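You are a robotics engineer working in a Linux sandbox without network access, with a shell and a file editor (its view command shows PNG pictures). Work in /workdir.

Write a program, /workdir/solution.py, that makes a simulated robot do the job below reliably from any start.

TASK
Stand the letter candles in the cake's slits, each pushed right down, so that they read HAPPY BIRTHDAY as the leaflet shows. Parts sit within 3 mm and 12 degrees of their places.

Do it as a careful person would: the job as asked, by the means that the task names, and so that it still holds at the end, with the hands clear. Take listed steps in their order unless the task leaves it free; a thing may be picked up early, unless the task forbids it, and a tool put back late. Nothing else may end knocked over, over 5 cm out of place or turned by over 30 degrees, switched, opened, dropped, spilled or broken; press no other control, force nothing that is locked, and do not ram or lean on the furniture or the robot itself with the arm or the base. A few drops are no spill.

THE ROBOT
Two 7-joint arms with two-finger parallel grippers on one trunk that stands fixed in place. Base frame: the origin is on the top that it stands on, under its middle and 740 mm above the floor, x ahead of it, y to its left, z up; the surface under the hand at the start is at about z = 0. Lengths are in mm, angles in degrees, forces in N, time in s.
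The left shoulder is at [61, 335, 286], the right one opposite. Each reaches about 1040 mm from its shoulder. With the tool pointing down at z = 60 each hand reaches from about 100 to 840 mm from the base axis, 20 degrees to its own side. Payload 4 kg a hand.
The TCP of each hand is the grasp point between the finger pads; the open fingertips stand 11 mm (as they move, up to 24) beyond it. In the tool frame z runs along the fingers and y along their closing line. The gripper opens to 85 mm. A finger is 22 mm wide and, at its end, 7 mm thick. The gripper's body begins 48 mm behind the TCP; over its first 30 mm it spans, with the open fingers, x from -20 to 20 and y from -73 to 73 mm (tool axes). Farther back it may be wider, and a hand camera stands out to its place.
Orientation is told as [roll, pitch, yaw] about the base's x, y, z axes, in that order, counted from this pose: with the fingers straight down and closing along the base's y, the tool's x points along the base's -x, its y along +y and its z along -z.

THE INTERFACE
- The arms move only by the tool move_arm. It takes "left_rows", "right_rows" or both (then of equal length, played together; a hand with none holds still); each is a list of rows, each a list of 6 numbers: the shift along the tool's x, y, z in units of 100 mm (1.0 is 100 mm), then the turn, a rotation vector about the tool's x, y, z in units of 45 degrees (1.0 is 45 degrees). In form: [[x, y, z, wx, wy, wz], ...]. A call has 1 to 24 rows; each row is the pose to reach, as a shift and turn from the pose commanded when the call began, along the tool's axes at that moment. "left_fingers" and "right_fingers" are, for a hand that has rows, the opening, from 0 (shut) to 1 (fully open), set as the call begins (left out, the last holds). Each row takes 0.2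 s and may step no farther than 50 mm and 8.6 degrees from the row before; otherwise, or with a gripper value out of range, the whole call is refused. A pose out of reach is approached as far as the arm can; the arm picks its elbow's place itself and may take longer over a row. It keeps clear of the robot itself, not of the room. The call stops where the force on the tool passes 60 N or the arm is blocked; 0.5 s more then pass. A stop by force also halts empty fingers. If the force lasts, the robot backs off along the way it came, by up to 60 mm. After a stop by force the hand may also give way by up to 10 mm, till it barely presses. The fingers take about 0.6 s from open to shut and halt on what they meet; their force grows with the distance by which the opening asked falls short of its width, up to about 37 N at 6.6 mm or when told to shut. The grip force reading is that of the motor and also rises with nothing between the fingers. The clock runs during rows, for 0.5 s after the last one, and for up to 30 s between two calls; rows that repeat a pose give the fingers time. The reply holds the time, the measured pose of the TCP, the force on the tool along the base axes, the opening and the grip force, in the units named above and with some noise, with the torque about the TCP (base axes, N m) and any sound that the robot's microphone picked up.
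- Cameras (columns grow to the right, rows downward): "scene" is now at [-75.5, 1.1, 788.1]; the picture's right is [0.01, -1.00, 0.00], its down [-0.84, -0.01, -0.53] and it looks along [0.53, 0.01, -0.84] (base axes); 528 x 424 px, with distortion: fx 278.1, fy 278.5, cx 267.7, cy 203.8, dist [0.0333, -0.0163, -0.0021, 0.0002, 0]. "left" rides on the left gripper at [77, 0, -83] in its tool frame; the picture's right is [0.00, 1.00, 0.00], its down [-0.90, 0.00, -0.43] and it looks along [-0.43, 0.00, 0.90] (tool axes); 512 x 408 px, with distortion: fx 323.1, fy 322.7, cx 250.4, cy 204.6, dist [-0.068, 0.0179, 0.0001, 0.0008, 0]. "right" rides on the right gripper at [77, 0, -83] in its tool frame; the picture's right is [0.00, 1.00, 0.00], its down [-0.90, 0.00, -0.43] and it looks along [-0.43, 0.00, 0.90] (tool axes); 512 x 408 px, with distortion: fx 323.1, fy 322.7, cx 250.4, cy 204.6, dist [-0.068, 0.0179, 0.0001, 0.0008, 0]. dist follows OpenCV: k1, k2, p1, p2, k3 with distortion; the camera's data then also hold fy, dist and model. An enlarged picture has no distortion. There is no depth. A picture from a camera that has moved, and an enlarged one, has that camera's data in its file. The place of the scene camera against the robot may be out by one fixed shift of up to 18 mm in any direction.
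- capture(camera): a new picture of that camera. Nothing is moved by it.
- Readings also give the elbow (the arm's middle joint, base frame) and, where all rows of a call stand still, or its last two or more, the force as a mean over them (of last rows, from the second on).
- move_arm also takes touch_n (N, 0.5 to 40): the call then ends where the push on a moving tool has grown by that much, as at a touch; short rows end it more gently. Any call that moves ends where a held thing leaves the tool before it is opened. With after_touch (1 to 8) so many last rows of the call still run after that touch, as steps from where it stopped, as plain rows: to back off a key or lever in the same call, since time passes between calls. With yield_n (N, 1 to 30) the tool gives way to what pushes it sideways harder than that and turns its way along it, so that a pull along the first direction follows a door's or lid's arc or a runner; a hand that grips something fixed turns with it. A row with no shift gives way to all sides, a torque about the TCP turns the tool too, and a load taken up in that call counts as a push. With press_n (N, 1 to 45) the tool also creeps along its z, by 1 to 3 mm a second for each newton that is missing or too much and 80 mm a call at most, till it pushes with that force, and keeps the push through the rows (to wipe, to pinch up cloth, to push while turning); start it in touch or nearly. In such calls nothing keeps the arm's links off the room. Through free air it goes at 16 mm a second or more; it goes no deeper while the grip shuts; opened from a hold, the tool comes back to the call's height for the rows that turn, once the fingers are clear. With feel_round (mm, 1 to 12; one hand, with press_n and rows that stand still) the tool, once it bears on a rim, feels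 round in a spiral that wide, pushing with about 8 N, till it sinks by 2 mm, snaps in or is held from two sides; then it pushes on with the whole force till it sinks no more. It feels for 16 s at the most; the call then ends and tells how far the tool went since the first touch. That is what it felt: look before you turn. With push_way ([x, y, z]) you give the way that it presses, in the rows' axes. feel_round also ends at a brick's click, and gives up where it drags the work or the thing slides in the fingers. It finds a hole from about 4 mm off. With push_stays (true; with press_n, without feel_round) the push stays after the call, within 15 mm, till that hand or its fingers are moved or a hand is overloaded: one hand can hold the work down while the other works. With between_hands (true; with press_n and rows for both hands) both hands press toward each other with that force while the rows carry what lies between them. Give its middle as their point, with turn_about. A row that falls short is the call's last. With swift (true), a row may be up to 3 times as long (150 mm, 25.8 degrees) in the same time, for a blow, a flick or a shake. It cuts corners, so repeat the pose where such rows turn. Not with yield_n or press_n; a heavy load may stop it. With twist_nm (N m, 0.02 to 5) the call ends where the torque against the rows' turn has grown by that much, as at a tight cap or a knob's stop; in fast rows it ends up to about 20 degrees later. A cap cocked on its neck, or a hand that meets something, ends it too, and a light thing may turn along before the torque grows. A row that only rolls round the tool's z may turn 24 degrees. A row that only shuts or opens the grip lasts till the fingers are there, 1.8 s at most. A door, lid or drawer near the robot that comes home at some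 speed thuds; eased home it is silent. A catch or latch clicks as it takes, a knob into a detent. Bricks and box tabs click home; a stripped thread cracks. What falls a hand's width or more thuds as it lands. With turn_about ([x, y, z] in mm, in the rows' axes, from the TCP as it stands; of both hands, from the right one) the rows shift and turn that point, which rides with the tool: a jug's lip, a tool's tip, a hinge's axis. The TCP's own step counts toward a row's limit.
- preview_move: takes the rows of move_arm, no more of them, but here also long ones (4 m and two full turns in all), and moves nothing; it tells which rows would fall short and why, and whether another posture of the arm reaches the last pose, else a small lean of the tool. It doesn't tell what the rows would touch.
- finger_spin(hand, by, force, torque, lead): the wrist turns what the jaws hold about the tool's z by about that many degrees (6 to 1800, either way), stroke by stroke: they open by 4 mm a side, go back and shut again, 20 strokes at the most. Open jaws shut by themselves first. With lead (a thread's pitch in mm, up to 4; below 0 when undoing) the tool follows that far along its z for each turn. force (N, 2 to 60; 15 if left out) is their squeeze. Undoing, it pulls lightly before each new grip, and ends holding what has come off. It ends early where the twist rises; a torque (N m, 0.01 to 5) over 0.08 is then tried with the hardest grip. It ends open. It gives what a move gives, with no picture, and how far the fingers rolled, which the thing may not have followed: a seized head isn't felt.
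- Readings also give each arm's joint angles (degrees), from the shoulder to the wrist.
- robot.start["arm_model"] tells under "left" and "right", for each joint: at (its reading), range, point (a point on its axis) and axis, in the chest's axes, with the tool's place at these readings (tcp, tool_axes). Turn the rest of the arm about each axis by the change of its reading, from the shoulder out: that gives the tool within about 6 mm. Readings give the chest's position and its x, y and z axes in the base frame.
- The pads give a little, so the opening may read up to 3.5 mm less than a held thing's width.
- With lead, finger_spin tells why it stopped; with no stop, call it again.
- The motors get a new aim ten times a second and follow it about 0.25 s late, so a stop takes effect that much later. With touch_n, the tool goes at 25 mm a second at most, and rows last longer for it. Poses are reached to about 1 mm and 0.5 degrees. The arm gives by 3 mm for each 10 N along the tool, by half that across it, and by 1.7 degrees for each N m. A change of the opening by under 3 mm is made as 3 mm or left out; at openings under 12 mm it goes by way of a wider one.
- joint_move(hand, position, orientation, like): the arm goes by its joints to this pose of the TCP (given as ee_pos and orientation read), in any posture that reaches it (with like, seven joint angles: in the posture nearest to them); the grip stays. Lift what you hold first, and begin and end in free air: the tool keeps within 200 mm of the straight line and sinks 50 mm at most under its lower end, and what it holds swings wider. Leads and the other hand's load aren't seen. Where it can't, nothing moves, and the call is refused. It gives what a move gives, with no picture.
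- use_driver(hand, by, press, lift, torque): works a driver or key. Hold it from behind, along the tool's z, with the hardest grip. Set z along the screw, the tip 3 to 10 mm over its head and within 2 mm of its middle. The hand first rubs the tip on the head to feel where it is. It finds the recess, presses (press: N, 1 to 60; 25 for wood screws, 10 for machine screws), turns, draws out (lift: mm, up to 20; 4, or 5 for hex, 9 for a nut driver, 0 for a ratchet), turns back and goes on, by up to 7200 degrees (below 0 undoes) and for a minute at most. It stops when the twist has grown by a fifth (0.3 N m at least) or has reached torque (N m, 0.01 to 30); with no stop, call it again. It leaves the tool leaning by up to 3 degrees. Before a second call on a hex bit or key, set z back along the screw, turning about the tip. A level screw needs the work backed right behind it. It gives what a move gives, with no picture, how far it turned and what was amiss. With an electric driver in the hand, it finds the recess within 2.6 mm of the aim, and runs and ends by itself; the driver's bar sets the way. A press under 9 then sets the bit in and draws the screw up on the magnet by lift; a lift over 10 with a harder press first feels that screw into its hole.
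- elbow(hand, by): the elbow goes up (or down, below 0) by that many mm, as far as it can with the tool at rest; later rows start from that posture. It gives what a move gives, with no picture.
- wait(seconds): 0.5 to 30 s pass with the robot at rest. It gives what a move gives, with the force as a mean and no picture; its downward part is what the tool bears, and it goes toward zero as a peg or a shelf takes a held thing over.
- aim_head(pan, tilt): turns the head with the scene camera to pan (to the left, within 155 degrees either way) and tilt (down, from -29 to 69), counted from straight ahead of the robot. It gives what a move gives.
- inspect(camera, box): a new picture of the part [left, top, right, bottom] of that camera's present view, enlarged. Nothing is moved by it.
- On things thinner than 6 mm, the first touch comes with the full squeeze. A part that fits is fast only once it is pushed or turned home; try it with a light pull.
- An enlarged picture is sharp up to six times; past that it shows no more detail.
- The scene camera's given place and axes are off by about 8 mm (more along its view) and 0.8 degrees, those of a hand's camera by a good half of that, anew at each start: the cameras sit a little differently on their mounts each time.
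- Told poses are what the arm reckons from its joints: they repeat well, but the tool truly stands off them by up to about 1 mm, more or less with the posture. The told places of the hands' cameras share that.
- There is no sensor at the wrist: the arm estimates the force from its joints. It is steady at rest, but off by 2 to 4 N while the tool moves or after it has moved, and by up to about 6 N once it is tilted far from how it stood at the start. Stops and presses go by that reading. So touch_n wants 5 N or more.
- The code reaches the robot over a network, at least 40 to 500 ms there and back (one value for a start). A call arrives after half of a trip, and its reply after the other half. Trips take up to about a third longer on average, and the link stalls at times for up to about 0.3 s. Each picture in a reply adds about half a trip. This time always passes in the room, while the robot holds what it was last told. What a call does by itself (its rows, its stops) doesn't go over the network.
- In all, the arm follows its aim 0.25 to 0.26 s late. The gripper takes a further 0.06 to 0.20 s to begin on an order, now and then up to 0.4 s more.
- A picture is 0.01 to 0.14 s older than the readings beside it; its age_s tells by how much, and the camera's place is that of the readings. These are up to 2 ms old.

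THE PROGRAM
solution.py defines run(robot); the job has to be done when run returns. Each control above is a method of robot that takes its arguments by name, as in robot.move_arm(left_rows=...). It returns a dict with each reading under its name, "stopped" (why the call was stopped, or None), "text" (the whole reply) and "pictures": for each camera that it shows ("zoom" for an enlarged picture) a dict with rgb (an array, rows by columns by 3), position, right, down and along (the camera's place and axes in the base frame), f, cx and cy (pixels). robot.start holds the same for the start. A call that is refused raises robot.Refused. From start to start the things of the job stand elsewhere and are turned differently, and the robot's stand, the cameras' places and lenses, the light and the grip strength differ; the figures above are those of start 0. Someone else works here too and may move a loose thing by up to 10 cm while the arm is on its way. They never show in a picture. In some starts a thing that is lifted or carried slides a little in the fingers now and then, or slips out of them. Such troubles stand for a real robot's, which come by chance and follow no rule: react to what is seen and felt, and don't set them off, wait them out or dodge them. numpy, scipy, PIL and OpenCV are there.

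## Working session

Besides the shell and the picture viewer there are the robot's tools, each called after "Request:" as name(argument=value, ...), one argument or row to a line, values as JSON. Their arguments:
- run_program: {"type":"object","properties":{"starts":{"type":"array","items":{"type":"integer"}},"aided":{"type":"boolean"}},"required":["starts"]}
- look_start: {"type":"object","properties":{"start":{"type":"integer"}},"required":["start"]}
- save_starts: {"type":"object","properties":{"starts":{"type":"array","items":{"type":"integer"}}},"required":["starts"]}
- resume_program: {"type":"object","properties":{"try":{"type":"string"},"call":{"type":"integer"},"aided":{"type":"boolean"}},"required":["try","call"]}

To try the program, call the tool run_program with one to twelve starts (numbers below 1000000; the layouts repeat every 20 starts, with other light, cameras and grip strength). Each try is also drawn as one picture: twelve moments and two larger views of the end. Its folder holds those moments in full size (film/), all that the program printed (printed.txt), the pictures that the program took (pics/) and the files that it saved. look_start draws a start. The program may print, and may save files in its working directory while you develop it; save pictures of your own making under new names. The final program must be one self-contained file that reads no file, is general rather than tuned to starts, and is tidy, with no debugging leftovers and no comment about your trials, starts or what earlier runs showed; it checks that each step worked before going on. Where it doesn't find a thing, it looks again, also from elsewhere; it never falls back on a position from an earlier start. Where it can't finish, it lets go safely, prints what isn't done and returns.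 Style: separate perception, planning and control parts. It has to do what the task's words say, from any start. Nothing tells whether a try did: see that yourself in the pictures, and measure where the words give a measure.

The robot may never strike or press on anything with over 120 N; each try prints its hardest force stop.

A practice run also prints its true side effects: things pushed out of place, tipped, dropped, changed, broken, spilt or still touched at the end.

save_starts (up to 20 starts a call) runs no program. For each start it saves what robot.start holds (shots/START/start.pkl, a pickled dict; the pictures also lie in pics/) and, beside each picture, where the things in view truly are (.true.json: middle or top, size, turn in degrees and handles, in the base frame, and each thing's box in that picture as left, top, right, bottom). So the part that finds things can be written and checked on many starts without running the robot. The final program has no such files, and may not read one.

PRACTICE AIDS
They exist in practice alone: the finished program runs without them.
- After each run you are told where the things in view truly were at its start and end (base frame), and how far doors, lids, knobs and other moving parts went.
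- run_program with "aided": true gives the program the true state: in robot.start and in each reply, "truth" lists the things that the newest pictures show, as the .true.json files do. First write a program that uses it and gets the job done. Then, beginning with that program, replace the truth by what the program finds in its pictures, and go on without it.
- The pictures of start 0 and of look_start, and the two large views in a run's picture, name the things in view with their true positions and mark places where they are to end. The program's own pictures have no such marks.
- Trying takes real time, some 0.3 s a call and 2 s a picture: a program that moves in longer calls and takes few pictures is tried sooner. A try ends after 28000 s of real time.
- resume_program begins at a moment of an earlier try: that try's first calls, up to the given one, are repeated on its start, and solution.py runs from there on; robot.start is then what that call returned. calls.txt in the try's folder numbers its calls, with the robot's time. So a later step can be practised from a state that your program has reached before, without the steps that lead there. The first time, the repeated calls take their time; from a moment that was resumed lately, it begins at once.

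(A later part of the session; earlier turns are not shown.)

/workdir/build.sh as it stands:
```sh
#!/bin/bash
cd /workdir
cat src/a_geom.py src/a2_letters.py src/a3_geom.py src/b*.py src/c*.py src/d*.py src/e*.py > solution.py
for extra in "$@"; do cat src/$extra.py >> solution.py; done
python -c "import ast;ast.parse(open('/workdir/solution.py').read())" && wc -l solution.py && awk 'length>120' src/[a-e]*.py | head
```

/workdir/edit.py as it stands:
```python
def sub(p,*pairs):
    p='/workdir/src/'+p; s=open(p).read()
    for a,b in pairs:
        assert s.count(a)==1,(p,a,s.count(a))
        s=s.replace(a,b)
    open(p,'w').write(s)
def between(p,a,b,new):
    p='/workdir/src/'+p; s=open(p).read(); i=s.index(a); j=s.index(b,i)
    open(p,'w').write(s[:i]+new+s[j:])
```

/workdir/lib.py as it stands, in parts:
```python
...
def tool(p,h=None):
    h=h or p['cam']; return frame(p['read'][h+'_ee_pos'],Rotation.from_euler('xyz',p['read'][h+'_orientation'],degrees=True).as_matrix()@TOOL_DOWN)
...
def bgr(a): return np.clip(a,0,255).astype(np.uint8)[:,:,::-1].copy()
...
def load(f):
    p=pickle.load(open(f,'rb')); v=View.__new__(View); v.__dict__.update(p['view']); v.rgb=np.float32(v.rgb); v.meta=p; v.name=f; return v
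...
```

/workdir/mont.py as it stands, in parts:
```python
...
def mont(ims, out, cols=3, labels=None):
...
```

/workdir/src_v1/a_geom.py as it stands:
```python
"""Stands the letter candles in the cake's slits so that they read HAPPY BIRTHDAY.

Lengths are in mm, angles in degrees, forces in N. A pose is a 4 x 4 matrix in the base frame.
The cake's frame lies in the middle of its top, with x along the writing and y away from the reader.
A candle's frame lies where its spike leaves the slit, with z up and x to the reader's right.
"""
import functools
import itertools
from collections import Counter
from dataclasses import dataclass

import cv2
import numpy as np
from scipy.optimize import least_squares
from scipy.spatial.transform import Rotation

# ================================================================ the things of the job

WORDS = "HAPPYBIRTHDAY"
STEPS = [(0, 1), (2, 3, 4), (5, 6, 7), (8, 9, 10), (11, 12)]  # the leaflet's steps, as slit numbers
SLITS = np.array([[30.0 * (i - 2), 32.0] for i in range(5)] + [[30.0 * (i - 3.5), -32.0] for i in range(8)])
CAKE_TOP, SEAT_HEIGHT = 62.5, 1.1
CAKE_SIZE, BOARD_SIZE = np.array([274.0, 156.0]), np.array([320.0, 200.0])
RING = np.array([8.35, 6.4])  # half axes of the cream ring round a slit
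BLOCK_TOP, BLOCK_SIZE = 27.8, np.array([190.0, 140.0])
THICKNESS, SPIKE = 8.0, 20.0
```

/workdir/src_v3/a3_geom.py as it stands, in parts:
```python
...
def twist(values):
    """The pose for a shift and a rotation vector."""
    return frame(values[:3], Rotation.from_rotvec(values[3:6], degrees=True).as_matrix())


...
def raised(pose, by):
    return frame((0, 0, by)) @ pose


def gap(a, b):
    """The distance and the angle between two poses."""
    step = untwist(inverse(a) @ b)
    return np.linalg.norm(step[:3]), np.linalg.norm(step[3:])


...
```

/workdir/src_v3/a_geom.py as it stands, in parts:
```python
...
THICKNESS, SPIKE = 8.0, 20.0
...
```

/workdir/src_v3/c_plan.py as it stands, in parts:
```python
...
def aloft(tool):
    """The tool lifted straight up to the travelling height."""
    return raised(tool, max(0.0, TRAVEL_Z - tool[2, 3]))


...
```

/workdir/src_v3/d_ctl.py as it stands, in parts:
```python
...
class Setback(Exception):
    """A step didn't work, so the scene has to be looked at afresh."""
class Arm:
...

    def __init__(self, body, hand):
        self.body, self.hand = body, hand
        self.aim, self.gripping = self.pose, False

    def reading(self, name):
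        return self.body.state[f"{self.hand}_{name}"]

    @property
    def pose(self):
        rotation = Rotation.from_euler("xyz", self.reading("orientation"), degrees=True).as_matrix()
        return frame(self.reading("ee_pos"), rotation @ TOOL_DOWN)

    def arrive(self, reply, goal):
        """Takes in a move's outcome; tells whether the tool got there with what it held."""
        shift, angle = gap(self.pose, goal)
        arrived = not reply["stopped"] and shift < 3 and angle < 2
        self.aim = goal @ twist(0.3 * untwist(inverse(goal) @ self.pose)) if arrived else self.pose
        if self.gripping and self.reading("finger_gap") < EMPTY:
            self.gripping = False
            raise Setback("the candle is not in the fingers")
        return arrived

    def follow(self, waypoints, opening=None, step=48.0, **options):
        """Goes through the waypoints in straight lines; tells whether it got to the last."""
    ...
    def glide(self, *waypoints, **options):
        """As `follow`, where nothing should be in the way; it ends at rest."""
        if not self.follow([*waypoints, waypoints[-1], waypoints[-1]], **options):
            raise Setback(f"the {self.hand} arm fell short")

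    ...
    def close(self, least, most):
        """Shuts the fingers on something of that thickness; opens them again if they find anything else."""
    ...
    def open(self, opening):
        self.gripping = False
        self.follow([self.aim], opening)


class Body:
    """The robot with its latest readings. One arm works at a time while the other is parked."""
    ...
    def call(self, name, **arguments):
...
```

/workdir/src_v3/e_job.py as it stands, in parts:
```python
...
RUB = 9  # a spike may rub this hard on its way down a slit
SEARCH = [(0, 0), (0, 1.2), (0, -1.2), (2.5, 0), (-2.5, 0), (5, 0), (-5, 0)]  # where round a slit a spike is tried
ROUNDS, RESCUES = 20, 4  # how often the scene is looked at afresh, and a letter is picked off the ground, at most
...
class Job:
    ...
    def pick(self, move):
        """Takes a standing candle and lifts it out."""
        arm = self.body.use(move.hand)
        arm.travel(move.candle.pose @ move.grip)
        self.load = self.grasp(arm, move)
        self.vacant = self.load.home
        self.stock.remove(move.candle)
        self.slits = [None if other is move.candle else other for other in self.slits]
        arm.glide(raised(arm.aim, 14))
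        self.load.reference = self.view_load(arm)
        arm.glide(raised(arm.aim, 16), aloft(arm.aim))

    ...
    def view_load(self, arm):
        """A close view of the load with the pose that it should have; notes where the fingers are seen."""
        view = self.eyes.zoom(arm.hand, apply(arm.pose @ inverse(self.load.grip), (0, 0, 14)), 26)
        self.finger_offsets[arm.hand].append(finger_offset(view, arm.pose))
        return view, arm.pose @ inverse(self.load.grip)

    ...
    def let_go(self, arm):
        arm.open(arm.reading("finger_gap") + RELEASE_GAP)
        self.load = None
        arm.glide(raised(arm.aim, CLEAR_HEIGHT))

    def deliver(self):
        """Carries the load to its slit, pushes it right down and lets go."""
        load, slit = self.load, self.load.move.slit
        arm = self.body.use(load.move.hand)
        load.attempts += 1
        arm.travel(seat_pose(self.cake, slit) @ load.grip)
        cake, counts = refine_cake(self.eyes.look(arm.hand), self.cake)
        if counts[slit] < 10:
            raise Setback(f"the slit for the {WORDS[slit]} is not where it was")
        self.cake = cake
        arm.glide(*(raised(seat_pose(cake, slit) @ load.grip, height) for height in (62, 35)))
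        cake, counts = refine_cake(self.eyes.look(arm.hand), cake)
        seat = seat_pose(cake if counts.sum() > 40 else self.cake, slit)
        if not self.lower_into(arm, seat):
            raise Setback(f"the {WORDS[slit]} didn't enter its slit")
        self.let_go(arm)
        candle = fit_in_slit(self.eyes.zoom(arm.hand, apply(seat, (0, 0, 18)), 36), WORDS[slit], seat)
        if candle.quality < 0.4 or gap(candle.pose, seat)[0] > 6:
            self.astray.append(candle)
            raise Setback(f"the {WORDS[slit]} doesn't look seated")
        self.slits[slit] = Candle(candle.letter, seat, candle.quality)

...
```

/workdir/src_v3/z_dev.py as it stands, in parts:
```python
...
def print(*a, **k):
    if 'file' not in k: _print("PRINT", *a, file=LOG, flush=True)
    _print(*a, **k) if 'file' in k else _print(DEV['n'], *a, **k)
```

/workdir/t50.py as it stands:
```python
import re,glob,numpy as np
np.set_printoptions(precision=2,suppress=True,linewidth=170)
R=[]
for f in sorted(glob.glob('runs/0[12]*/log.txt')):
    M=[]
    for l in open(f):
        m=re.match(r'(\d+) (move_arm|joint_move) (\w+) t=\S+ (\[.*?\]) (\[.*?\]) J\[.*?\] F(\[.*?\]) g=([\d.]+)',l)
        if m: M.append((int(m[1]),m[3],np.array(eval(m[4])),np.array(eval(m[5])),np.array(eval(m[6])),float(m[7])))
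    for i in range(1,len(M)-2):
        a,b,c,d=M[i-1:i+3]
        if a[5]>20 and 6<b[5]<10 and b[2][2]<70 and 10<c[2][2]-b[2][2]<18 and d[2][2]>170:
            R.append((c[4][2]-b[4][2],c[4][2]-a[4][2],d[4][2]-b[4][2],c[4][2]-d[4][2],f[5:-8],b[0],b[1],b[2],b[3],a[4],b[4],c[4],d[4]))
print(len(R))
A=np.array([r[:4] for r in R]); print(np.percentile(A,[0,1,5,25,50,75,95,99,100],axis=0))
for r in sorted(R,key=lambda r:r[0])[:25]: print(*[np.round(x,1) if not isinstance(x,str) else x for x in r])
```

Request:
resume_program(
  try="023_start312",
  call=57,
)

```text
start 312: the program ran to its end; ended at 136 s after 24 calls; force stops 0; side effects: lc candle1 is still touched; picture: runs/025_start312/film.png
truly, at the start (base frame, mm): birthday cake middle [335.0, -27.0, 34.0], turned -102.0 degrees; red letter candle middle [336.0, 360.0, 34.0], turned -87.0 degrees; yellow letter candle middle [338.0, 317.0, 34.0], turned -87.0 degrees; pink letter candle middle [341.0, 272.0, 34.0], turned -87.0 degrees; green letter candle middle [344.0, 229.0, 34.0], turned -87.0 degrees; red letter candle middle [256.0, 356.0, 34.0], turned -87.0 degrees; blue letter candle middle [259.0, 312.0, 34.0], turned -87.0 degrees; orange letter candle middle [261.0, 268.0, 34.0], turned -87.0 degrees; yellow letter candle middle [310.0, -276.0, 34.0], turned -74.0 degrees; white letter candle middle [322.0, -318.0, 34.0], turned -74.0 degrees; purple letter candle middle [334.0, -361.0, 34.0], turned -74.0 degrees; orange letter candle middle [346.0, -403.0, 34.0], turned -74.0 degrees; teal letter candle middle [233.0, -298.0, 34.0], turned -74.0 degrees; green letter candle middle [245.0, -340.0, 34.0], turned -74.0 degrees; icing leaflet middle [587.0, -253.0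, 133.0], turned -90.0 degrees; candle leaflet middle [587.0, 207.0, 133.0], turned -90.0 degrees
truly, at the end (base frame, mm): birthday cake middle [335.0, -27.0, 34.0], turned -102.0 degrees; red letter candle middle [336.0, 360.0, 34.0], turned -87.0 degrees; yellow letter candle middle [338.0, 317.0, 34.0], turned -87.0 degrees; pink letter candle middle [341.0, 272.0, 34.0], turned -87.0 degrees; green letter candle middle [344.0, 229.0, 34.0], turned -87.0 degrees; red letter candle middle [256.0, 356.0, 34.0], turned -87.0 degrees; blue letter candle middle [259.0, 312.0, 34.0], turned -87.0 degrees; orange letter candle middle [261.0, 268.0, 34.0], turned -87.0 degrees; yellow letter candle middle [310.0, -274.0, 45.0], turned -75.0 degrees; white letter candle middle [322.0, -317.0, 48.0], turned -75.0 degrees; purple letter candle middle [334.0, -359.0, 50.0], turned -75.0 degrees; orange letter candle middle [346.0, -402.0, 56.0], turned -75.0 degrees; teal letter candle middle [234.0, -296.0, 38.0], turned -75.0 degrees; green letter candle middle [245.0, -338.0, 40.0], turned -75.0 degrees; walnut candle block middle [292.0, -349.0, 26.0], turned -75.0 degrees; teal t-shirt middle [379.0, -655.0, 35.0], its own corners (two of the hem, then the upper outer ends) [[460.0, -659.0, 2.0], [384.0, -678.0, 1.0], [363.0, -556.0, 1.0], [440.0, -728.0, 3.0]], the middle of its top edge [287.0, -602.0, 2.0], 17% lying open
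start [346.6, -404.4, 60.2] F [1.2, -0.6, -0.7] M [-0.27, 0.05, 0.05] 8.1
14 [346.8, -403.8, 74.6] F [0.1, 0.6, -5.3] M [-0.4, -0.22, 0.0] 8.1
30 [346.4, -404.2, 90.5] F [-0.9, -0.6, -5.5] M [-0.13, -0.69, 0.08] 8.4
  down2 [347.0, -404.5, 88.4] F [-0.9, -0.8, -5.0] M [-0.2, -0.7, 0.0] 8.4
  down2 [347.2, -404.7, 87.1] F [-0.4, 0.9, -4.2] M [-0.6, -0.37, 0.11] 8.4
  down2 [347.3, -404.7, 84.4] F [0.7, -0.6, -4.2] M [-0.28, -0.17, 0.06] 8.4
  down2 [346.7, -404.8, 82.6] F [0.0, 0.1, -3.3] M [-0.42, -0.18, 0.01] 8.4
down [346.8, -404.4, 61.5] F [-0.4, -0.9, 0.8] M [0.12, -0.13, -0.04] 8.1
open [346.8, -404.4, 61.1] F [-0.6, -0.3, -0.5] M [-0.12, 0.01, 0.03] 25.5
bottom [346.5, -404.1, 59.2] F [1.1, 0.3, 0.1] M [-0.16, 0.14, 0.18] 25.5
14 [346.4, -404.0, 73.6] F [-0.4, -0.5, -0.4] M [0.04, -0.17, -0.12] 25.5
30 [346.9, -404.0, 89.3] F [0.5, -0.4, -0.9] M [-0.1, 0.09, -0.18] 25.5
  down2 [346.1, -404.2, 87.5] F [-0.4, 0.3, 0.1] M [-0.05, 0.0, -0.04] 25.5
  down2 [346.2, -403.9, 85.5] F [0.3, -0.7, -1.2] M [0.12, -0.08, -0.01] 25.5
  down2 [346.1, -403.8, 83.5] F [0.2, -1.3, 0.6] M [0.23, -0.21, 0.2] 25.5
  down2 [346.1, -404.1, 81.7] F [1.1, -1.8, 0.7] M [0.28, -0.03, 0.09] 25.5
38 [347.1, -404.1, 98.5] F [1.5, -1.7, -1.7] M [0.29, 0.14, -0.08] 25.5
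bottom [346.2, -404.1, 59.6] F [0.1, -0.6, 0.3] M [0.0, 0.07, 0.08] 25.5
closed [347.1, -404.5, 59.9] F [-0.5, -1.8, 1.5] M [0.05, -0.16, 0.03] 8.1
14 [346.5, -404.7, 73.9] F [0.3, 0.1, -4.8] M [-0.01, 0.06, -0.02] 8.1
30 [347.5, -404.5, 89.7] F [-0.1, -1.3, -6.2] M [-0.1, -0.37, -0.08] 8.4
  down2 [347.5, -405.0, 87.8] F [0.5, -0.3, -5.6] M [-0.34, -0.24, -0.09] 8.4
  down2 [346.6, -404.9, 85.7] F [0.2, -1.1, -4.5] M [-0.12, -0.2, 0.03] 8.4
  down2 [346.8, -405.0, 84.0] F [0.7, -0.5, -4.1] M [-0.3, 0.01, 0.03] 8.4
  down2 [347.1, -404.9, 81.9] F [0.6, -1.4, -3.5] M [-0.11, -0.14, 0.13] 8.1
```

```bash
cd /workdir; cat > src/z_jam.py <<'E'


def run(robot):
    np.set_printoptions(precision=1, suppress=True)
    body = Body(robot); arm = body.arms['right']
    top = arm.aim
    def truth():
        t = body.call('capture', camera='right')['truth']
        return [(x['name'][:3], np.round(x['centre'], 1).tolist(), x.get('tilt'), x.get('yaw')) for x in t if 'letter' in x['name'] and x['name'][:3] in ('ora', 'pur') and x['centre'][1] < 0]
    print(truth())
    for change in [(0,0,0,0,0,0),(0,1,0,0,0,0),(0,-1,0,0,0,0),(0,0,0,0,0,2),(0,0,0,0,0,-2),(0,0,0,1.5,0,0),(0,0,0,-1.5,0,0),(0,0,-8,0,0,0),(0,0,0,0,0,0)]:
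        goal = top @ twist(np.array(change, float))
        arm.open(26); arm.glide(goal)
        a = arm.reading('contact_force'); before = truth()
        arm.close(6, 10); b = arm.reading('contact_force'); shut = truth()
        arm.glide(raised(arm.aim, 14)); c = arm.reading('contact_force')
        print(change, a, b, c); print('   ', before); print('   ', shut); print('   ', truth())
        arm.follow([goal], step=1.3, touch_n=12)
    arm.open(26)
E
./build.sh z_jam
```

```text
1463 solution.py
```

Request:
resume_program(
  try="023_start312",
  call=57,
  aided=true,
)

```text
start 312: the program ran to its end; ended at 172 s after 74 calls; force stops 0; side effects: none; picture: runs/026_start312/film.png
truly, at the start (base frame, mm): birthday cake middle [335.0, -27.0, 34.0], turned -102.0 degrees; red letter candle middle [336.0, 360.0, 34.0], turned -87.0 degrees; yellow letter candle middle [338.0, 317.0, 34.0], turned -87.0 degrees; pink letter candle middle [341.0, 272.0, 34.0], turned -87.0 degrees; green letter candle middle [344.0, 229.0, 34.0], turned -87.0 degrees; red letter candle middle [256.0, 356.0, 34.0], turned -87.0 degrees; blue letter candle middle [259.0, 312.0, 34.0], turned -87.0 degrees; orange letter candle middle [261.0, 268.0, 34.0], turned -87.0 degrees; yellow letter candle middle [310.0, -276.0, 34.0], turned -74.0 degrees; white letter candle middle [322.0, -318.0, 34.0], turned -74.0 degrees; purple letter candle middle [334.0, -361.0, 34.0], turned -74.0 degrees; orange letter candle middle [346.0, -403.0, 34.0], turned -74.0 degrees; teal letter candle middle [233.0, -298.0, 34.0], turned -74.0 degrees; green letter candle middle [245.0, -340.0, 34.0], turned -74.0 degrees; icing leaflet middle [587.0, -253.0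, 133.0], turned -90.0 degrees; candle leaflet middle [587.0, 207.0, 133.0], turned -90.0 degrees
truly, at the end (base frame, mm): birthday cake middle [335.0, -27.0, 34.0], turned -102.0 degrees; red letter candle middle [336.0, 360.0, 34.0], turned -87.0 degrees; yellow letter candle middle [338.0, 317.0, 34.0], turned -87.0 degrees; pink letter candle middle [341.0, 272.0, 34.0], turned -87.0 degrees; green letter candle middle [344.0, 229.0, 34.0], turned -87.0 degrees; red letter candle middle [256.0, 356.0, 34.0], turned -87.0 degrees; blue letter candle middle [259.0, 312.0, 34.0], turned -87.0 degrees; orange letter candle middle [261.0, 268.0, 34.0], turned -87.0 degrees; yellow letter candle middle [308.0, -273.0, 34.0], turned -74.0 degrees; white letter candle middle [321.0, -316.0, 34.0], turned -74.0 degrees; purple letter candle middle [333.0, -358.0, 34.0], turned -74.0 degrees; orange letter candle middle [345.0, -400.0, 34.0], turned -75.0 degrees; teal letter candle middle [232.0, -296.0, 34.0], turned -74.0 degrees; green letter candle middle [244.0, -338.0, 34.0], turned -74.0 degrees; walnut candle block middle [288.0, -348.0, 14.0], turned -74.0 degrees; teal t-shirt middle [379.0, -655.0, 35.0], its own corners (two of the hem, then the upper outer ends) [[460.0, -659.0, 2.0], [384.0, -678.0, 1.0], [363.0, -556.0, 1.0], [440.0, -728.0, 3.0]], the middle of its top edge [287.0, -602.0, 2.0], 17% lying open
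345.0, -402.0, 34.0], 1, -75.0)]
    [('pur', [332.0, -360.0, 34.0], 0, -74.0), ('ora', [344.0, -402.0, 48.0], 1, -75.0)]
(0, -1, 0, 0, 0, 0) [1.1, -1.7, -0.2] [1.0, -1.2, 0.3] [1.0, -2.1, 0.0]
    [('pur', [333.0, -360.0, 34.0], 0, -74.0), ('ora', [344.0, -402.0, 34.0], 0, -74.0)]
    [('pur', [334.0, -359.0, 34.0], 0, -74.0), ('ora', [347.0, -401.0, 34.0], 0, -74.0)]
    [('pur', [334.0, -359.0, 34.0], 0, -74.0), ('ora', [347.0, -401.0, 48.0], 0, -74.0)]
(0, 0, 0, 0, 0, 2) [0.6, -1.4, 0.3] [1.1, -0.4, -0.9] [0.7, -0.1, -1.0]
    [('pur', [334.0, -359.0, 34.0], 0, -74.0), ('ora', [347.0, -401.0, 34.0], 0, -74.0)]
    [('pur', [334.0, -359.0, 34.0], 0, -74.0), ('ora', [346.0, -402.0, 34.0], 1, -76.0)]
    [('pur', [334.0, -359.0, 34.0], 0, -74.0), ('ora', [345.0, -402.0, 48.0], 0, -76.0)]
(0, 0, 0, 0, 0, -2) [0.3, -1.1, 0.8] [-0.7, -0.9, -0.2] [0.3, 0.9, -0.8]
    [('pur', [334.0, -359.0, 34.0], 0, -74.0), ('ora', [346.0, -402.0, 34.0], 0, -77.0)]
    [('pur', [334.0, -359.0, 34.0], 0, -74.0), ('ora', [346.0, -402.0, 34.0], 3, -73.0)]
    [('pur', [333.0, -359.0, 34.0], 0, -74.0), ('ora', [345.0, -402.0, 48.0], 3, -73.0)]
(0, 0, 0, 1.5, 0, 0) [-1.1, 0.7, -0.4] [-1.8, 0.3, -0.2] [0.5, 0.0, -0.1]
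    [('pur', [333.0, -359.0, 34.0], 0, -74.0), ('ora', [345.0, -401.0, 34.0], 0, -73.0)]
    [('pur', [334.0, -358.0, 34.0], 0, -73.0), ('ora', [347.0, -401.0, 34.0], 2, -75.0)]
    [('pur', [334.0, -358.0, 34.0], 0, -73.0), ('ora', [346.0, -401.0, 48.0], 2, -75.0)]
(0, 0, 0, -1.5, 0, 0) [0.2, -0.4, 0.2] [0.1, -1.9, -0.2] [0.6, -0.3, -1.2]
    [('pur', [334.0, -358.0, 34.0], 0, -73.0), ('ora', [346.0, -400.0, 34.0], 0, -75.0)]
    [('pur', [333.0, -358.0, 34.0], 0, -74.0), ('ora', [345.0, -400.0, 34.0], 1, -75.0)]
    [('pur', [332.0, -358.0, 34.0], 0, -74.0), ('ora', [344.0, -400.0, 49.0], 1, -75.0)]
(0, 0, -8, 0, 0, 0) [0.2, 0.9, 0.1] [-0.3, 0.8, 0.0] [-0.4, -0.6, -0.4]
    [('pur', [332.0, -358.0, 34.0], 0, -74.0), ('ora', [344.0, -400.0, 34.0], 0, -75.0)]
    [('pur', [332.0, -358.0, 34.0], 0, -74.0), ('ora', [345.0, -400.0, 34.0], 1, -74.0)]
    [('pur', [332.0, -358.0, 34.0], 0, -74.0), ('ora', [345.0, -400.0, 48.0], 1, -74.0)]
(0, 0, 0, 0, 0, 0) [1.0, -0.9, 0.4] [0.6, -0.8, 1.7] [-1.0, -0.6, 0.0]
    [('pur', [332.0, -358.0, 34.0], 0, -74.0), ('ora', [345.0, -400.0, 34.0], 0, -74.0)]
    [('pur', [332.0, -358.0, 34.0], 0, -74.0), ('ora', [345.0, -400.0, 34.0], 1, -75.0)]
    [('pur', [332.0, -358.0, 34.0], 0, -74.0), ('ora', [345.0, -400.0, 48.0], 1, -75.0)]
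```

```bash
cd /workdir; head -12 runs/026_start312/printed.txt; python t50.py | head -14
```

```text
[('pur', [334.0, -360.0, 34.0], 0, -74.0), ('ora', [346.0, -403.0, 34.0], 3, -74.0)]
(0, 0, 0, 0, 0, 0) [-0.1, -1.8, -0.4] [0.6, -1.3, -0.2] [-0.6, -1.4, -1.4]
    [('pur', [334.0, -359.0, 34.0], 0, -74.0), ('ora', [347.0, -402.0, 34.0], 0, -75.0)]
    [('pur', [334.0, -359.0, 34.0], 0, -74.0), ('ora', [346.0, -402.0, 34.0], 1, -75.0)]
    [('pur', [334.0, -359.0, 34.0], 0, -74.0), ('ora', [346.0, -402.0, 48.0], 1, -75.0)]
(0, 1, 0, 0, 0, 0) [0.8, 0.1, 0.3] [1.6, 0.5, 1.0] [-1.7, -0.8, -1.0]
    [('pur', [334.0, -359.0, 34.0], 0, -74.0), ('ora', [346.0, -402.0, 34.0], 0, -75.0)]
    [('pur', [334.0, -360.0, 34.0], 0, -74.0), ('ora', [345.0, -402.0, 34.0], 1, -75.0)]
    [('pur', [332.0, -360.0, 34.0], 0, -74.0), ('ora', [344.0, -402.0, 48.0], 1, -75.0)]
(0, -1, 0, 0, 0, 0) [1.1, -1.7, -0.2] [1.0, -1.2, 0.3] [1.0, -2.1, 0.0]
    [('pur', [333.0, -360.0, 34.0], 0, -74.0), ('ora', [344.0, -402.0, 34.0], 0, -74.0)]
    [('pur', [334.0, -359.0, 34.0], 0, -74.0), ('ora', [347.0, -401.0, 34.0], 0, -74.0)]
550
[[-5.   -5.4  -4.1  -3.9 ]
 [-3.85 -4.   -3.55 -2.85]
 [-3.2  -3.25 -2.9  -2.1 ]
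 [-2.   -2.1  -1.7  -0.9 ]
 [-1.2  -1.2  -0.9  -0.3 ]
 [-0.4  -0.33 -0.1   0.4 ]
 [ 0.8   0.85  0.9   1.4 ]
 [ 1.5   1.2   1.7   2.15]
 [ 3.6   3.2   3.9   3.6 ]]
-5.0 -3.6 -2.6 -2.4 017_start0 242 right [ 391.9 -268.5   60.3] [ 0.1 -0.1 78. ] [ 0.6 -1.2  2.8] [ 2.7 -0.4  4.2] [-0.2 -1.5 -0.8] [-1.3 -1.6  1.6]
-4.6 -4.5 -4.1 -0.5 013_start219 52 right [ 257.3 -480.4   61. ] [  0.  -10.   84.7] [-0.7 -0.4  2.6] [-0.3 -0.4  2.7] [-0.2 -1.1 -1.9] [ 0.4 -0.3 -1.4]
-4.6 -4.3 -4.0 -0.6 021_start5 528 right [208.1 346.1  60.9] [  0.2 -15.1  90. ] [-1.4  0.9  3.2] [-1.4  0.7  3.5] [-1.2  0.8 -1.1] [-0.8  0.7 -0.5]
-4.6 -4.5 -0.9 -3.7 022_start11 186 right [336.8 109.2  60.8] [ 0.  -5.1 90.2] [1.  0.2 2.4] [1.2 0.2 2.5] [ 1.4 -0.5 -2.1] [ 0.1 -0.5  1.6]
```

```bash
cd /workdir; cat > t51.py <<'E'
import re,glob,numpy as np
from collections import Counter
np.set_printoptions(precision=2,suppress=True,linewidth=170)
R=[]
for f in sorted(glob.glob('runs/0[12]*/log.txt')):
    M=[]
    for l in open(f):
        m=re.match(r'(\d+) (move_arm|joint_move) (\w+) t=\S+ (\[.*?\]) (\[.*?\]) J\[.*?\] F(\[.*?\]) g=([\d.]+)',l)
        if m: M.append((int(m[1]),m[3],np.array(eval(m[4])),np.array(eval(m[5])),np.array(eval(m[6])),float(m[7])))
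    for i in range(2,len(M)-2):
        z,a,b,c,d=M[i-2:i+3]
        if a[5]>20 and 6<b[5]<10 and b[2][2]<70 and 10<c[2][2]-b[2][2]<18 and d[2][2]>170:
            R.append((b[5],c[5],d[5],z[4][2],a[4][2],b[4][2],c[4][2],d[4][2]))
R=np.array(R)
print(Counter(np.round(R[:,0],1)).most_common()); print(Counter(np.round(R[:,1]-R[:,0],1)).most_common()); print(Counter(np.round(R[:,2]-R[:,0],1)).most_common())
F=R[:,3:]; print(F.mean(0),F.std(0)); print(np.corrcoef(F.T))
for w in ((0,0,1),(1,0,0),(.5,0,.5),(.33,.33,.33),(0,0,0),(.3,0,.3)):
    for k in (3,4):
        x=F[:,k]-F[:,:3]@np.array(w); print(w,k,x.mean().round(2),x.std().round(2),np.percentile(x,[0,0.5,2,5]))
E
python t51.py
```

```text
[(np.float64(8.0), 183), (np.float64(8.1), 175), (np.float64(7.9), 174), (np.float64(8.2), 16), (np.float64(8.5), 1), (np.float64(8.3), 1)]
[(np.float64(0.0), 549), (np.float64(-0.2), 1)]
[(np.float64(0.0), 548), (np.float64(-0.4), 1), (np.float64(-0.2), 1)]
[ 0.31  0.79  0.78 -0.42 -0.14] [1.15 1.23 1.21 1.13 1.13]
[[1.   0.58 0.6  0.47 0.49]
 [0.58 1.   0.91 0.45 0.51]
 [0.6  0.91 1.   0.47 0.51]
 [0.47 0.45 0.47 1.   0.55]
 [0.49 0.51 0.51 0.55 1.  ]]
(0, 0, 1) 3 -1.19 1.21 [-5.  -4.6 -3.5 -3.2]
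(0, 0, 1) 4 -0.92 1.17 [-4.1  -3.83 -3.4  -2.9 ]
(1, 0, 0) 3 -0.73 1.17 [-4.2 -3.9 -3.3 -2.7]
(1, 0, 0) 4 -0.45 1.15 [-3.9  -3.33 -2.9  -2.35]
(0.5, 0, 0.5) 3 -0.96 1.06 [-4.45 -3.63 -3.2  -2.8 ]
(0.5, 0, 0.5) 4 -0.68 1.03 [-3.45 -3.16 -2.95 -2.48]
(0.33, 0.33, 0.33) 3 -1.04 1.07 [-4.25 -3.92 -3.31 -2.85]
(0.33, 0.33, 0.33) 4 -0.76 1.03 [-3.35 -3.22 -2.93 -2.6 ]
(0, 0, 0) 3 -0.42 1.13 [-3.9  -3.03 -2.6  -2.2 ]
(0, 0, 0) 4 -0.14 1.13 [-3.3 -3.  -2.6 -1.9]
(0.3, 0, 0.3) 3 -0.74 0.96 [-3.46 -2.98 -2.61 -2.36]
(0.3, 0, 0.3) 4 -0.47 0.94 [-3.21 -2.64 -2.31 -2.05]
```

```bash
cd /workdir; cat > t52.py <<'E'
import re,glob,numpy as np
R=[]
for f in sorted(glob.glob('runs/0[12]*/log.txt')):
    slit=None;k=0
    for l in open(f):
        m=re.search(r'===== (\d+)',l)
        if m: slit=int(m[1]);k=0
        m=re.search(r'refine_cake .* moved (\[.*?\]) (\[.*?\])',l)
        if m:
            c=np.array(m[2][1:-1].split(),int)
            if k==0: R.append((c[slit],c.sum(),f[5:-8],slit,m[1],c))
            k+=1
print(len(R))
for r in sorted(R,key=lambda r:r[0])[:28]: print(*r)
print()
for r in sorted(R,key=lambda r:r[1])[:20]: print(*r)
E
python t52.py
```

```text
515
0 0 020_start11 0 [0. 0. 0.] [0 0 0 0 0 0 0 0 0 0 0 0 0]
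0 0 020_start19 10 [-2.9 -0.  -0.1] [0 0 0 0 0 0 0 0 0 0 0 0 0]
0 0 020_start8 2 [0. 0. 0.] [0 0 0 0 0 0 0 0 0 0 0 0 0]
0 0 020_start8 3 [-5.  -1.6  1.6] [0 0 0 0 0 0 0 0 0 0 0 0 0]
0 0 021_start5 5 [0. 0. 0.] [0 0 0 0 0 0 0 0 0 0 0 0 0]
0 0 021_start5 10 [0. 0. 0.] [0 0 0 0 0 0 0 0 0 0 0 0 0]
0 0 022_start11 0 [0. 0. 0.] [0 0 0 0 0 0 0 0 0 0 0 0 0]
0 0 022_start14 7 [-2.2  1.8 -1.5] [0 0 0 0 0 0 0 0 0 0 0 0 0]
0 6 022_start17 12 [ 1.6 -4.1 -1.5] [0 0 1 0 0 0 2 3 0 0 0 0 0]
0 0 022_start8 2 [0. 0. 0.] [0 0 0 0 0 0 0 0 0 0 0 0 0]
0 0 022_start8 3 [ 0.4  3.1 -1. ] [0 0 0 0 0 0 0 0 0 0 0 0 0]
2 25 022_start11 1 [4.6 2.6 2.2] [5 2 2 2 2 2 2 2 2 2 2 0 0]
3 25 020_start11 1 [-0.7  1.3  2.2] [3 3 3 2 2 2 2 2 2 2 2 0 0]
3 11 021_start11 7 [ 2.7 -1.7 -1.6] [0 1 0 0 0 0 2 3 2 2 1 0 0]
4 96 017_start0 3 [1.7 3.5 0. ] [ 0  0  3  4  1  0  6  7 16 24 20  9  6]
4 108 021_start8 9 [-0.4  0.1  0. ] [ 8  7 10 10 17 12 15  6 15  4  4  0  0]
4 22 022_start17 10 [ 1.4 -2.9 -0.4] [0 0 0 2 4 0 1 0 0 3 4 4 4]
5 102 017_start0 3 [-0.7  2.8  0.1] [ 4  0  0  5  3  0  4  6 10 24 24 14  8]
5 140 021_start8 9 [-0.8  0.3 -0.1] [ 8  7 10 14 18  0  0  6 10  5 14 24 24]
6 142 021_start8 9 [-0.3  0.1 -0.1] [ 7  7 11 13 18  0  0  7 10  6 15 24 24]
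6 108 021_start8 9 [-0.3  0.3 -0.1] [ 8  7 10 10 17 11 14  6 15  6  4  0  0]
7 80 022_start14 2 [ 5.3 -5.2  2.6] [ 0  0  7 24 24  0  0  0  3  6  8  8  0]
9 132 021_start8 9 [-0.3  0.2 -0.1] [ 8  7 14 15 15  0  1  0 11  9  4 24 24]
10 131 018_start2 6 [-0.6  0.4  0. ] [24  8 11  5  0 17 10  8 24 24  0  0  0]
10 116 018_start2 6 [-0.1  0.5 -0.2] [24  7 11  5  0 16 10  8 11 24  0  0  0]
12 158 012_start114 9 [0.2 0.1 0. ] [ 7  7 13 17 19  0  0  0 22 12 16 24 21]
12 173 022_start14 9 [ 0.1 -0.2 -0. ] [ 7  7 18 24 18  0  0  6 22 12 15 24 20]
13 126 012_start108 6 [0.5 0.4 0.2] [ 8  8 15  4  0 21 13  9 24 24  0  0  0]

0 0 020_start11 0 [0. 0. 0.] [0 0 0 0 0 0 0 0 0 0 0 0 0]
0 0 020_start19 10 [-2.9 -0.  -0.1] [0 0 0 0 0 0 0 0 0 0 0 0 0]
0 0 020_start8 2 [0. 0. 0.] [0 0 0 0 0 0 0 0 0 0 0 0 0]
0 0 020_start8 3 [-5.  -1.6  1.6] [0 0 0 0 0 0 0 0 0 0 0 0 0]
0 0 021_start5 5 [0. 0. 0.] [0 0 0 0 0 0 0 0 0 0 0 0 0]
0 0 021_start5 10 [0. 0. 0.] [0 0 0 0 0 0 0 0 0 0 0 0 0]
0 0 022_start11 0 [0. 0. 0.] [0 0 0 0 0 0 0 0 0 0 0 0 0]
0 0 022_start14 7 [-2.2  1.8 -1.5] [0 0 0 0 0 0 0 0 0 0 0 0 0]
0 0 022_start8 2 [0. 0. 0.] [0 0 0 0 0 0 0 0 0 0 0 0 0]
0 0 022_start8 3 [ 0.4  3.1 -1. ] [0 0 0 0 0 0 0 0 0 0 0 0 0]
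0 6 022_start17 12 [ 1.6 -4.1 -1.5] [0 0 1 0 0 0 2 3 0 0 0 0 0]
3 11 021_start11 7 [ 2.7 -1.7 -1.6] [0 1 0 0 0 0 2 3 2 2 1 0 0]
4 22 022_start17 10 [ 1.4 -2.9 -0.4] [0 0 0 2 4 0 1 0 0 3 4 4 4]
3 25 020_start11 1 [-0.7  1.3  2.2] [3 3 3 2 2 2 2 2 2 2 2 0 0]
2 25 022_start11 1 [4.6 2.6 2.2] [5 2 2 2 2 2 2 2 2 2 2 0 0]
24 57 013_start201 6 [-1.5  0.5 -0.3] [ 0  2  3  3  0  7 24  8  0  0  5  1  4]
17 57 013_start216 5 [-0.6  0.2 -0.1] [ 7  7  0  0  0 17  9  6 11  0  0  0  0]
24 59 013_start201 6 [-1.4  0.7 -0.3] [ 0  2  4  4  0  6 24  9  0  0  6  0  4]
17 59 021_start11 5 [-1.8  0.2 -0.5] [ 7  7  0  0  0 17  8  5 15  0  0  0  0]
18 61 013_start218 5 [ 0.2  0.  -0. ] [ 7  7  0  0  0 18 10  2 17  0  0  0  0]
```

```bash
cd /workdir; grep -nE "=====|PRINT|refine_cake|fit_fallen|LOSE|lose" runs/021_start8/log.txt | cut -c1-170 | tail -70; ls runs/021_start8 | grep deliver | tail -30 | tr '\n' ' '
```

```text
76:PRINT Looking again: the candle is not in the fingers.
92:   @85 fit_fallen A q=0.59 centre [ 302.4 -293.1   19.7] up [ 0.7  0.  -0.7] true [([208.0, 205.0, 34.0], 0, -90.0), ([301.0, -294.0, 22.0], 138, -86.0)]
105:   @95 plan_move ===== 1 A left side 1 lean 5
119:   @110 refine_cake (256.7,-72.2,62.5 y-72.7) moved [-0.2  0.4 -0. ] [21 24 24 24 19 23 24 24 24 24 24  0  0]
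121:   @112 refine_cake (256.4,-72.2,62.5 y-72.7) moved [-0.1 -0.3  0. ] [ 2 24 24 24 10 24 24 24 24 24 24  0  0]
131:   @120 plan_move ===== 0 H left side 1 lean 15
142:   @132 refine_cake (256.4,-72.1,62.5 y-72.7) moved [-0.3 -0.3  0. ] [20 11 24 17  0 24 24 24 24 24  0  0  0]
144:   @134 refine_cake (256.5,-72.0,62.5 y-72.7) moved [-0.   0.1  0. ] [17 11 24  0  0 23 24 24 24 17  0  0  0]
154:   @142 plan_move ===== 4 Y left side 1 lean 5
165:   @154 refine_cake (256.5,-72.1,62.5 y-72.7) moved [ 0.1  0.1 -0. ] [ 2  0  6 22 24 13 23 23 24 24 24 24 24]
167:   @156 refine_cake (256.5,-72.4,62.5 y-72.7) moved [ 0.3 -0.1  0. ] [ 4  0  0  4 24  0  0 21 24 24 24 24 24]
177:   @164 plan_move ===== 2 P left side 1 lean 15
188:   @176 refine_cake (256.4,-71.9,62.5 y-72.7) moved [-0.2 -0.  -0. ] [ 7 11 24 18 14 24 23 24 24 24 24 24  0]
190:   @178 refine_cake (256.5,-71.9,62.5 y-72.7) moved [ 0.  0. -0.] [ 0 10 24 17 13 14 20 24 24 24 24 17  0]
200:   @186 plan_move ===== 3 P left side 1 lean -5
211:   @198 refine_cake (256.7,-72.4,62.5 y-72.7) moved [0.5 0.1 0. ] [ 0  0 16 24 10 17 24 24 24 24 24 24 24]
213:   @200 refine_cake (256.6,-72.3,62.5 y-72.7) moved [-0.1 -0.1 -0. ] [ 3  0  0 17 13  0  0 17 24 24 24 24 24]
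223:   @208 plan_move ===== 7 R left side 1 lean 10
224:PRINT dev: cake belief moved 34 -2
235:PRINT dev: letting go of R [202.7 -37.2  60. ]
238:PRINT Looking again: the candle is not in the fingers.
261:   @241 fit_fallen R q=0.93 centre [203.   -2.5  73.2] up [-0.  1.  0.] true [([203.0, -5.0, 75.0], 90, -9.0)]
276:   @253 plan_move ===== 7 R left side -1 lean 10
290:   @268 refine_cake (256.6,-72.2,62.5 y-72.7) moved [-0.2  0.2  0. ] [ 7  7 10  6  7 24 24 24 22  5  0  0  0]
292:   @270 refine_cake (256.6,-72.3,62.5 y-72.7) moved [ 0.1 -0.1 -0. ] [ 7  7 11 10 10 24 24 24  5  0  0 17 12]
307:PRINT dev: insertion took 13 calls [-2.8  0.1  1.7]
311:   @286 plan_move ===== 6 I right side 1 lean 15
324:   @300 refine_cake (256.5,-71.6,62.5 y-72.7) moved [-0.6  0.1 -0. ] [ 8  7 13  3  0 22 14 11 24 24  0  0  0]
326:   @302 refine_cake (256.4,-71.6,62.5 y-72.8) moved [-0.  -0.1 -0. ] [ 8  8 13  0  0 12 15 11 24  9  0  0  0]
336:   @310 plan_move ===== 5 B right side -1 lean -15
347:   @322 refine_cake (256.5,-71.8,62.5 y-72.7) moved [ 0.1 -0.1  0. ] [ 8  7  3  1  0 24 13  0  9 17 24  5  0]
349:   @324 refine_cake (256.6,-72.0,62.5 y-72.7) moved [ 0.3  0.  -0. ] [ 7  0  0  0  0 14  0  4 17  0  0  0  0]
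359:   @332 plan_move ===== 10 D left side 1 lean -15
374:   @348 refine_cake (256.9,-72.2,62.5 y-72.7) moved [0.5 0.3 0. ] [ 7  8 15 13 16  5  0  0  0 24 24 24 24]
376:   @350 refine_cake (256.6,-72.3,62.5 y-72.7) moved [ 0.  -0.3 -0. ] [ 0  0 18 15 19  0  0 12 12  0 20 24 24]
386:   @358 plan_move ===== 8 T left side 1 lean -25
397:   @370 refine_cake (256.9,-72.4,62.5 y-72.6) moved [ 0.2 -0.   0. ] [ 8  7 10 10 18  0  0  6 24 24  5 24 17]
399:   @372 refine_cake (256.8,-72.5,62.5 y-72.7) moved [ 0.1 -0.1 -0. ] [ 6  8 12 11 18  0  4  0 10 24  3 24 24]
409:   @380 plan_move ===== 9 H right side -1 lean -15
424:PRINT dev: letting go of H [228.3 -52.1  59.5]
427:PRINT Looking again: the candle is not in the fingers.
455:   @417 fit_fallen H q=0.90 centre [231.2 -36.4  73.5] up [ 0.5  0.9 -0. ] true [([269.0, -6.0, 70.0], 0, -72.0), ([230.0, -39.0, 75.0], 90, 61.0)]
525:   @483 fit_fallen H q=0.88 centre [244.4 185.6  38.2] up [-0.  1. -0.] true [([269.0, -6.0, 70.0], 0, -72.0), ([245.0, 183.0, 39.0], 90, 92.0)]
538:   @493 plan_move ===== 9 H right side 1 lean -0
550:   @506 refine_cake (256.5,-72.2,62.5 y-72.7) moved [-0.3  0.2 -0.1] [ 8  7 14 15 15  0  1  0 11  9  4 24 24]
551:PRINT Looking again: the slit for the H is not where it was.
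586:   @535 refine_cake (256.5,-72.1,62.5 y-72.7) moved [-0.3  0.2 -0.1] [ 9  7 14 15 15  0  2  0 11  9  4 24 24]
587:PRINT Looking again: the slit for the H is not where it was.
669:   @603 plan_move ===== 9 H right side 1 lean 15
670:PRINT dev: block belief moved 6 -5
681:   @615 refine_cake (256.4,-72.2,62.5 y-72.7) moved [-0.3  0.1 -0.1] [ 7  7 11 13 18  0  0  7 10  6 15 24 24]
682:PRINT Looking again: the slit for the H is not where it was.
717:   @645 refine_cake (256.4,-72.0,62.5 y-72.7) moved [-0.5  0.2 -0.1] [ 8  7 11 14 18  0  0  7 10  5 13 24 24]
718:PRINT Looking again: the slit for the H is not where it was.
800:   @713 plan_move ===== 9 H right side -1 lean -15
811:   @725 refine_cake (256.5,-72.2,62.5 y-72.7) moved [-0.3  0.3 -0.1] [ 8  7 10 10 17 11 14  6 15  6  4  0  0]
812:PRINT Looking again: the slit for the H is not where it was.
847:   @755 refine_cake (256.6,-71.9,62.5 y-72.7) moved [-0.5  0.4 -0.1] [ 9  7 10 10 17 14 15  6 15  5  4  0  0]
848:PRINT Looking again: the slit for the H is not where it was.
930:   @824 plan_move ===== 9 H right side 1 lean 15
941:   @836 refine_cake (256.4,-71.7,62.5 y-72.7) moved [-0.8  0.3 -0.1] [ 8  7 10 14 18  0  0  6 10  5 14 24 24]
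942:PRINT Looking again: the slit for the H is not where it was.
977:   @865 refine_cake (256.5,-71.7,62.5 y-72.7) moved [-0.7  0.4 -0.1] [ 8  7 10 14 18  0  0  6 10  5 14 24 24]
978:PRINT Looking again: the slit for the H is not where it was.
1060:   @932 plan_move ===== 9 H right side -1 lean -15
1071:   @944 refine_cake (256.3,-72.1,62.5 y-72.6) moved [-0.4  0.1  0. ] [ 8  7 10 10 17 12 15  6 15  4  4  0  0]
1072:PRINT Looking again: the slit for the H is not where it was.
1107:   @973 refine_cake (256.5,-72.1,62.5 y-72.7) moved [-0.4  0.2 -0.1] [ 9  7 10 10 17 13 16  6 15  7  4  0  1]
1108:PRINT Looking again: the slit for the H is not where it was.
1157:PRINT Not done: T (slit 9), H (slit 10), A (slit 12), Y (slit 13).
v178_deliver.pkl v186_deliver.pkl v198_deliver.pkl v200_deliver.pkl v208_deliver.pkl v268_deliver.pkl v270_deliver.pkl v286_deliver.pkl v300_deliver.pkl v302_deliver.pkl v310_deliver.pkl v322_deliver.pkl v324_deliver.pkl v332_deliver.pkl v348_deliver.pkl v350_deliver.pkl v358_deliver.pkl v370_deliver.pkl v372_deliver.pkl v380_deliver.pkl v506_deliver.pkl v535_deliver.pkl v615_deliver.pkl v645_deliver.pkl v725_deliver.pkl v755_deliver.pkl v836_deliver.pkl v865_deliver.pkl v944_deliver.pkl v973_deliver.pkl 
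```

```bash
cd /workdir; python - <<'E'
from lib import *
ims=[];lab=[]
for f in ['021_start8/v506_deliver','021_start8/v615_deliver','021_start8/v725_deliver']:
    v=load('runs/'+f+'.pkl'); ims.append(bgr(v.rgb)); lab.append(f)
import re
for d,slit in (('018_start2',6),('012_start114',9),('022_start14',9)):
    s=None
    for l in open(f'runs/{d}/log.txt'):
        m=re.search(r'===== (\d+)',l)
        if m: s=int(m[1])
        m=re.search(r'@(\d+) refine_cake',l)
        if m and s==slit:
            v=load(f'runs/{d}/v{int(m[1]):03d}_deliver.pkl'); ims.append(bgr(v.rgb)); lab.append(d+' '+m[1]); break
mont(ims,'my/occ.png',3,lab)
E
```

```text
(no output)
```

View /workdir/my/occ.png

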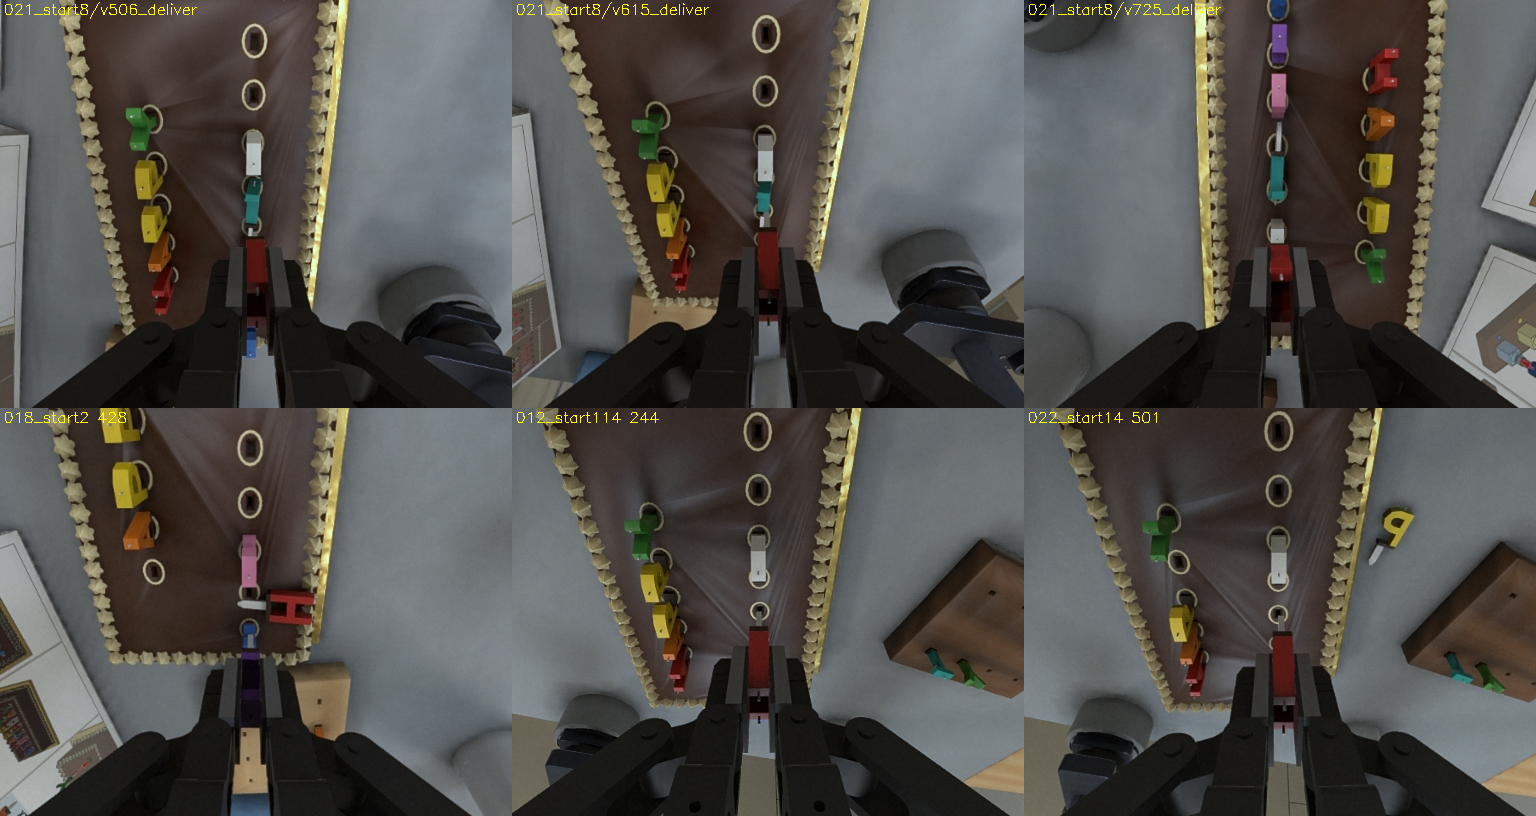

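```bash
cd /workdir; python - <<'E'
from edit import *
sub('d_ctl.py',('''    def arrive(self, reply, goal):''','''    @property
    def burden(self):
        """How far the fingers are apart, and the weight on the tool."""
        return np.array([self.reading("finger_gap"), -self.reading("contact_force")[2]])

    def arrive(self, reply, goal):'''))
sub('e_job.py',('''        arm.glide(raised(arm.aim, 14))
        self.load.reference = self.view_load(arm)
        arm.glide(raised(arm.aim, 16), aloft(arm.aim))
''','''        self.draw_out(arm)

    def draw_out(self, arm):
        """Lifts the load's spike out of its hole; sets the load back and lets go if the block comes along."""
        bottom, burden = arm.aim, arm.burden
        arm.glide(raised(bottom, 14))
        self.load.reference = self.view_load(arm)
        arm.glide(raised(bottom, SPIKE + 10))
        if np.any(arm.burden - burden > WEDGED):
            arm.follow([bottom], step=1.3, touch_n=RUB)
            if gap(arm.pose, bottom)[0] < SPIKE / 2:
                self.let_go(arm)
                raise Setback("the candle was wedged in its hole")
        arm.glide(aloft(arm.aim))
'''),
('''"""Takes a standing candle and lifts it out."""''','''"""Takes a standing candle out of its block or slit."""'''),
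('''SEARCH = [''','''WEDGED = (0.15, 4)  # a block that hangs on a spike prises the fingers this far apart, or adds this much weight
SEARCH = ['''),
('counts[slit] < 10','counts[slit] < 8'))
E
./build.sh z_dev
```

```text
1525 solution.py
```

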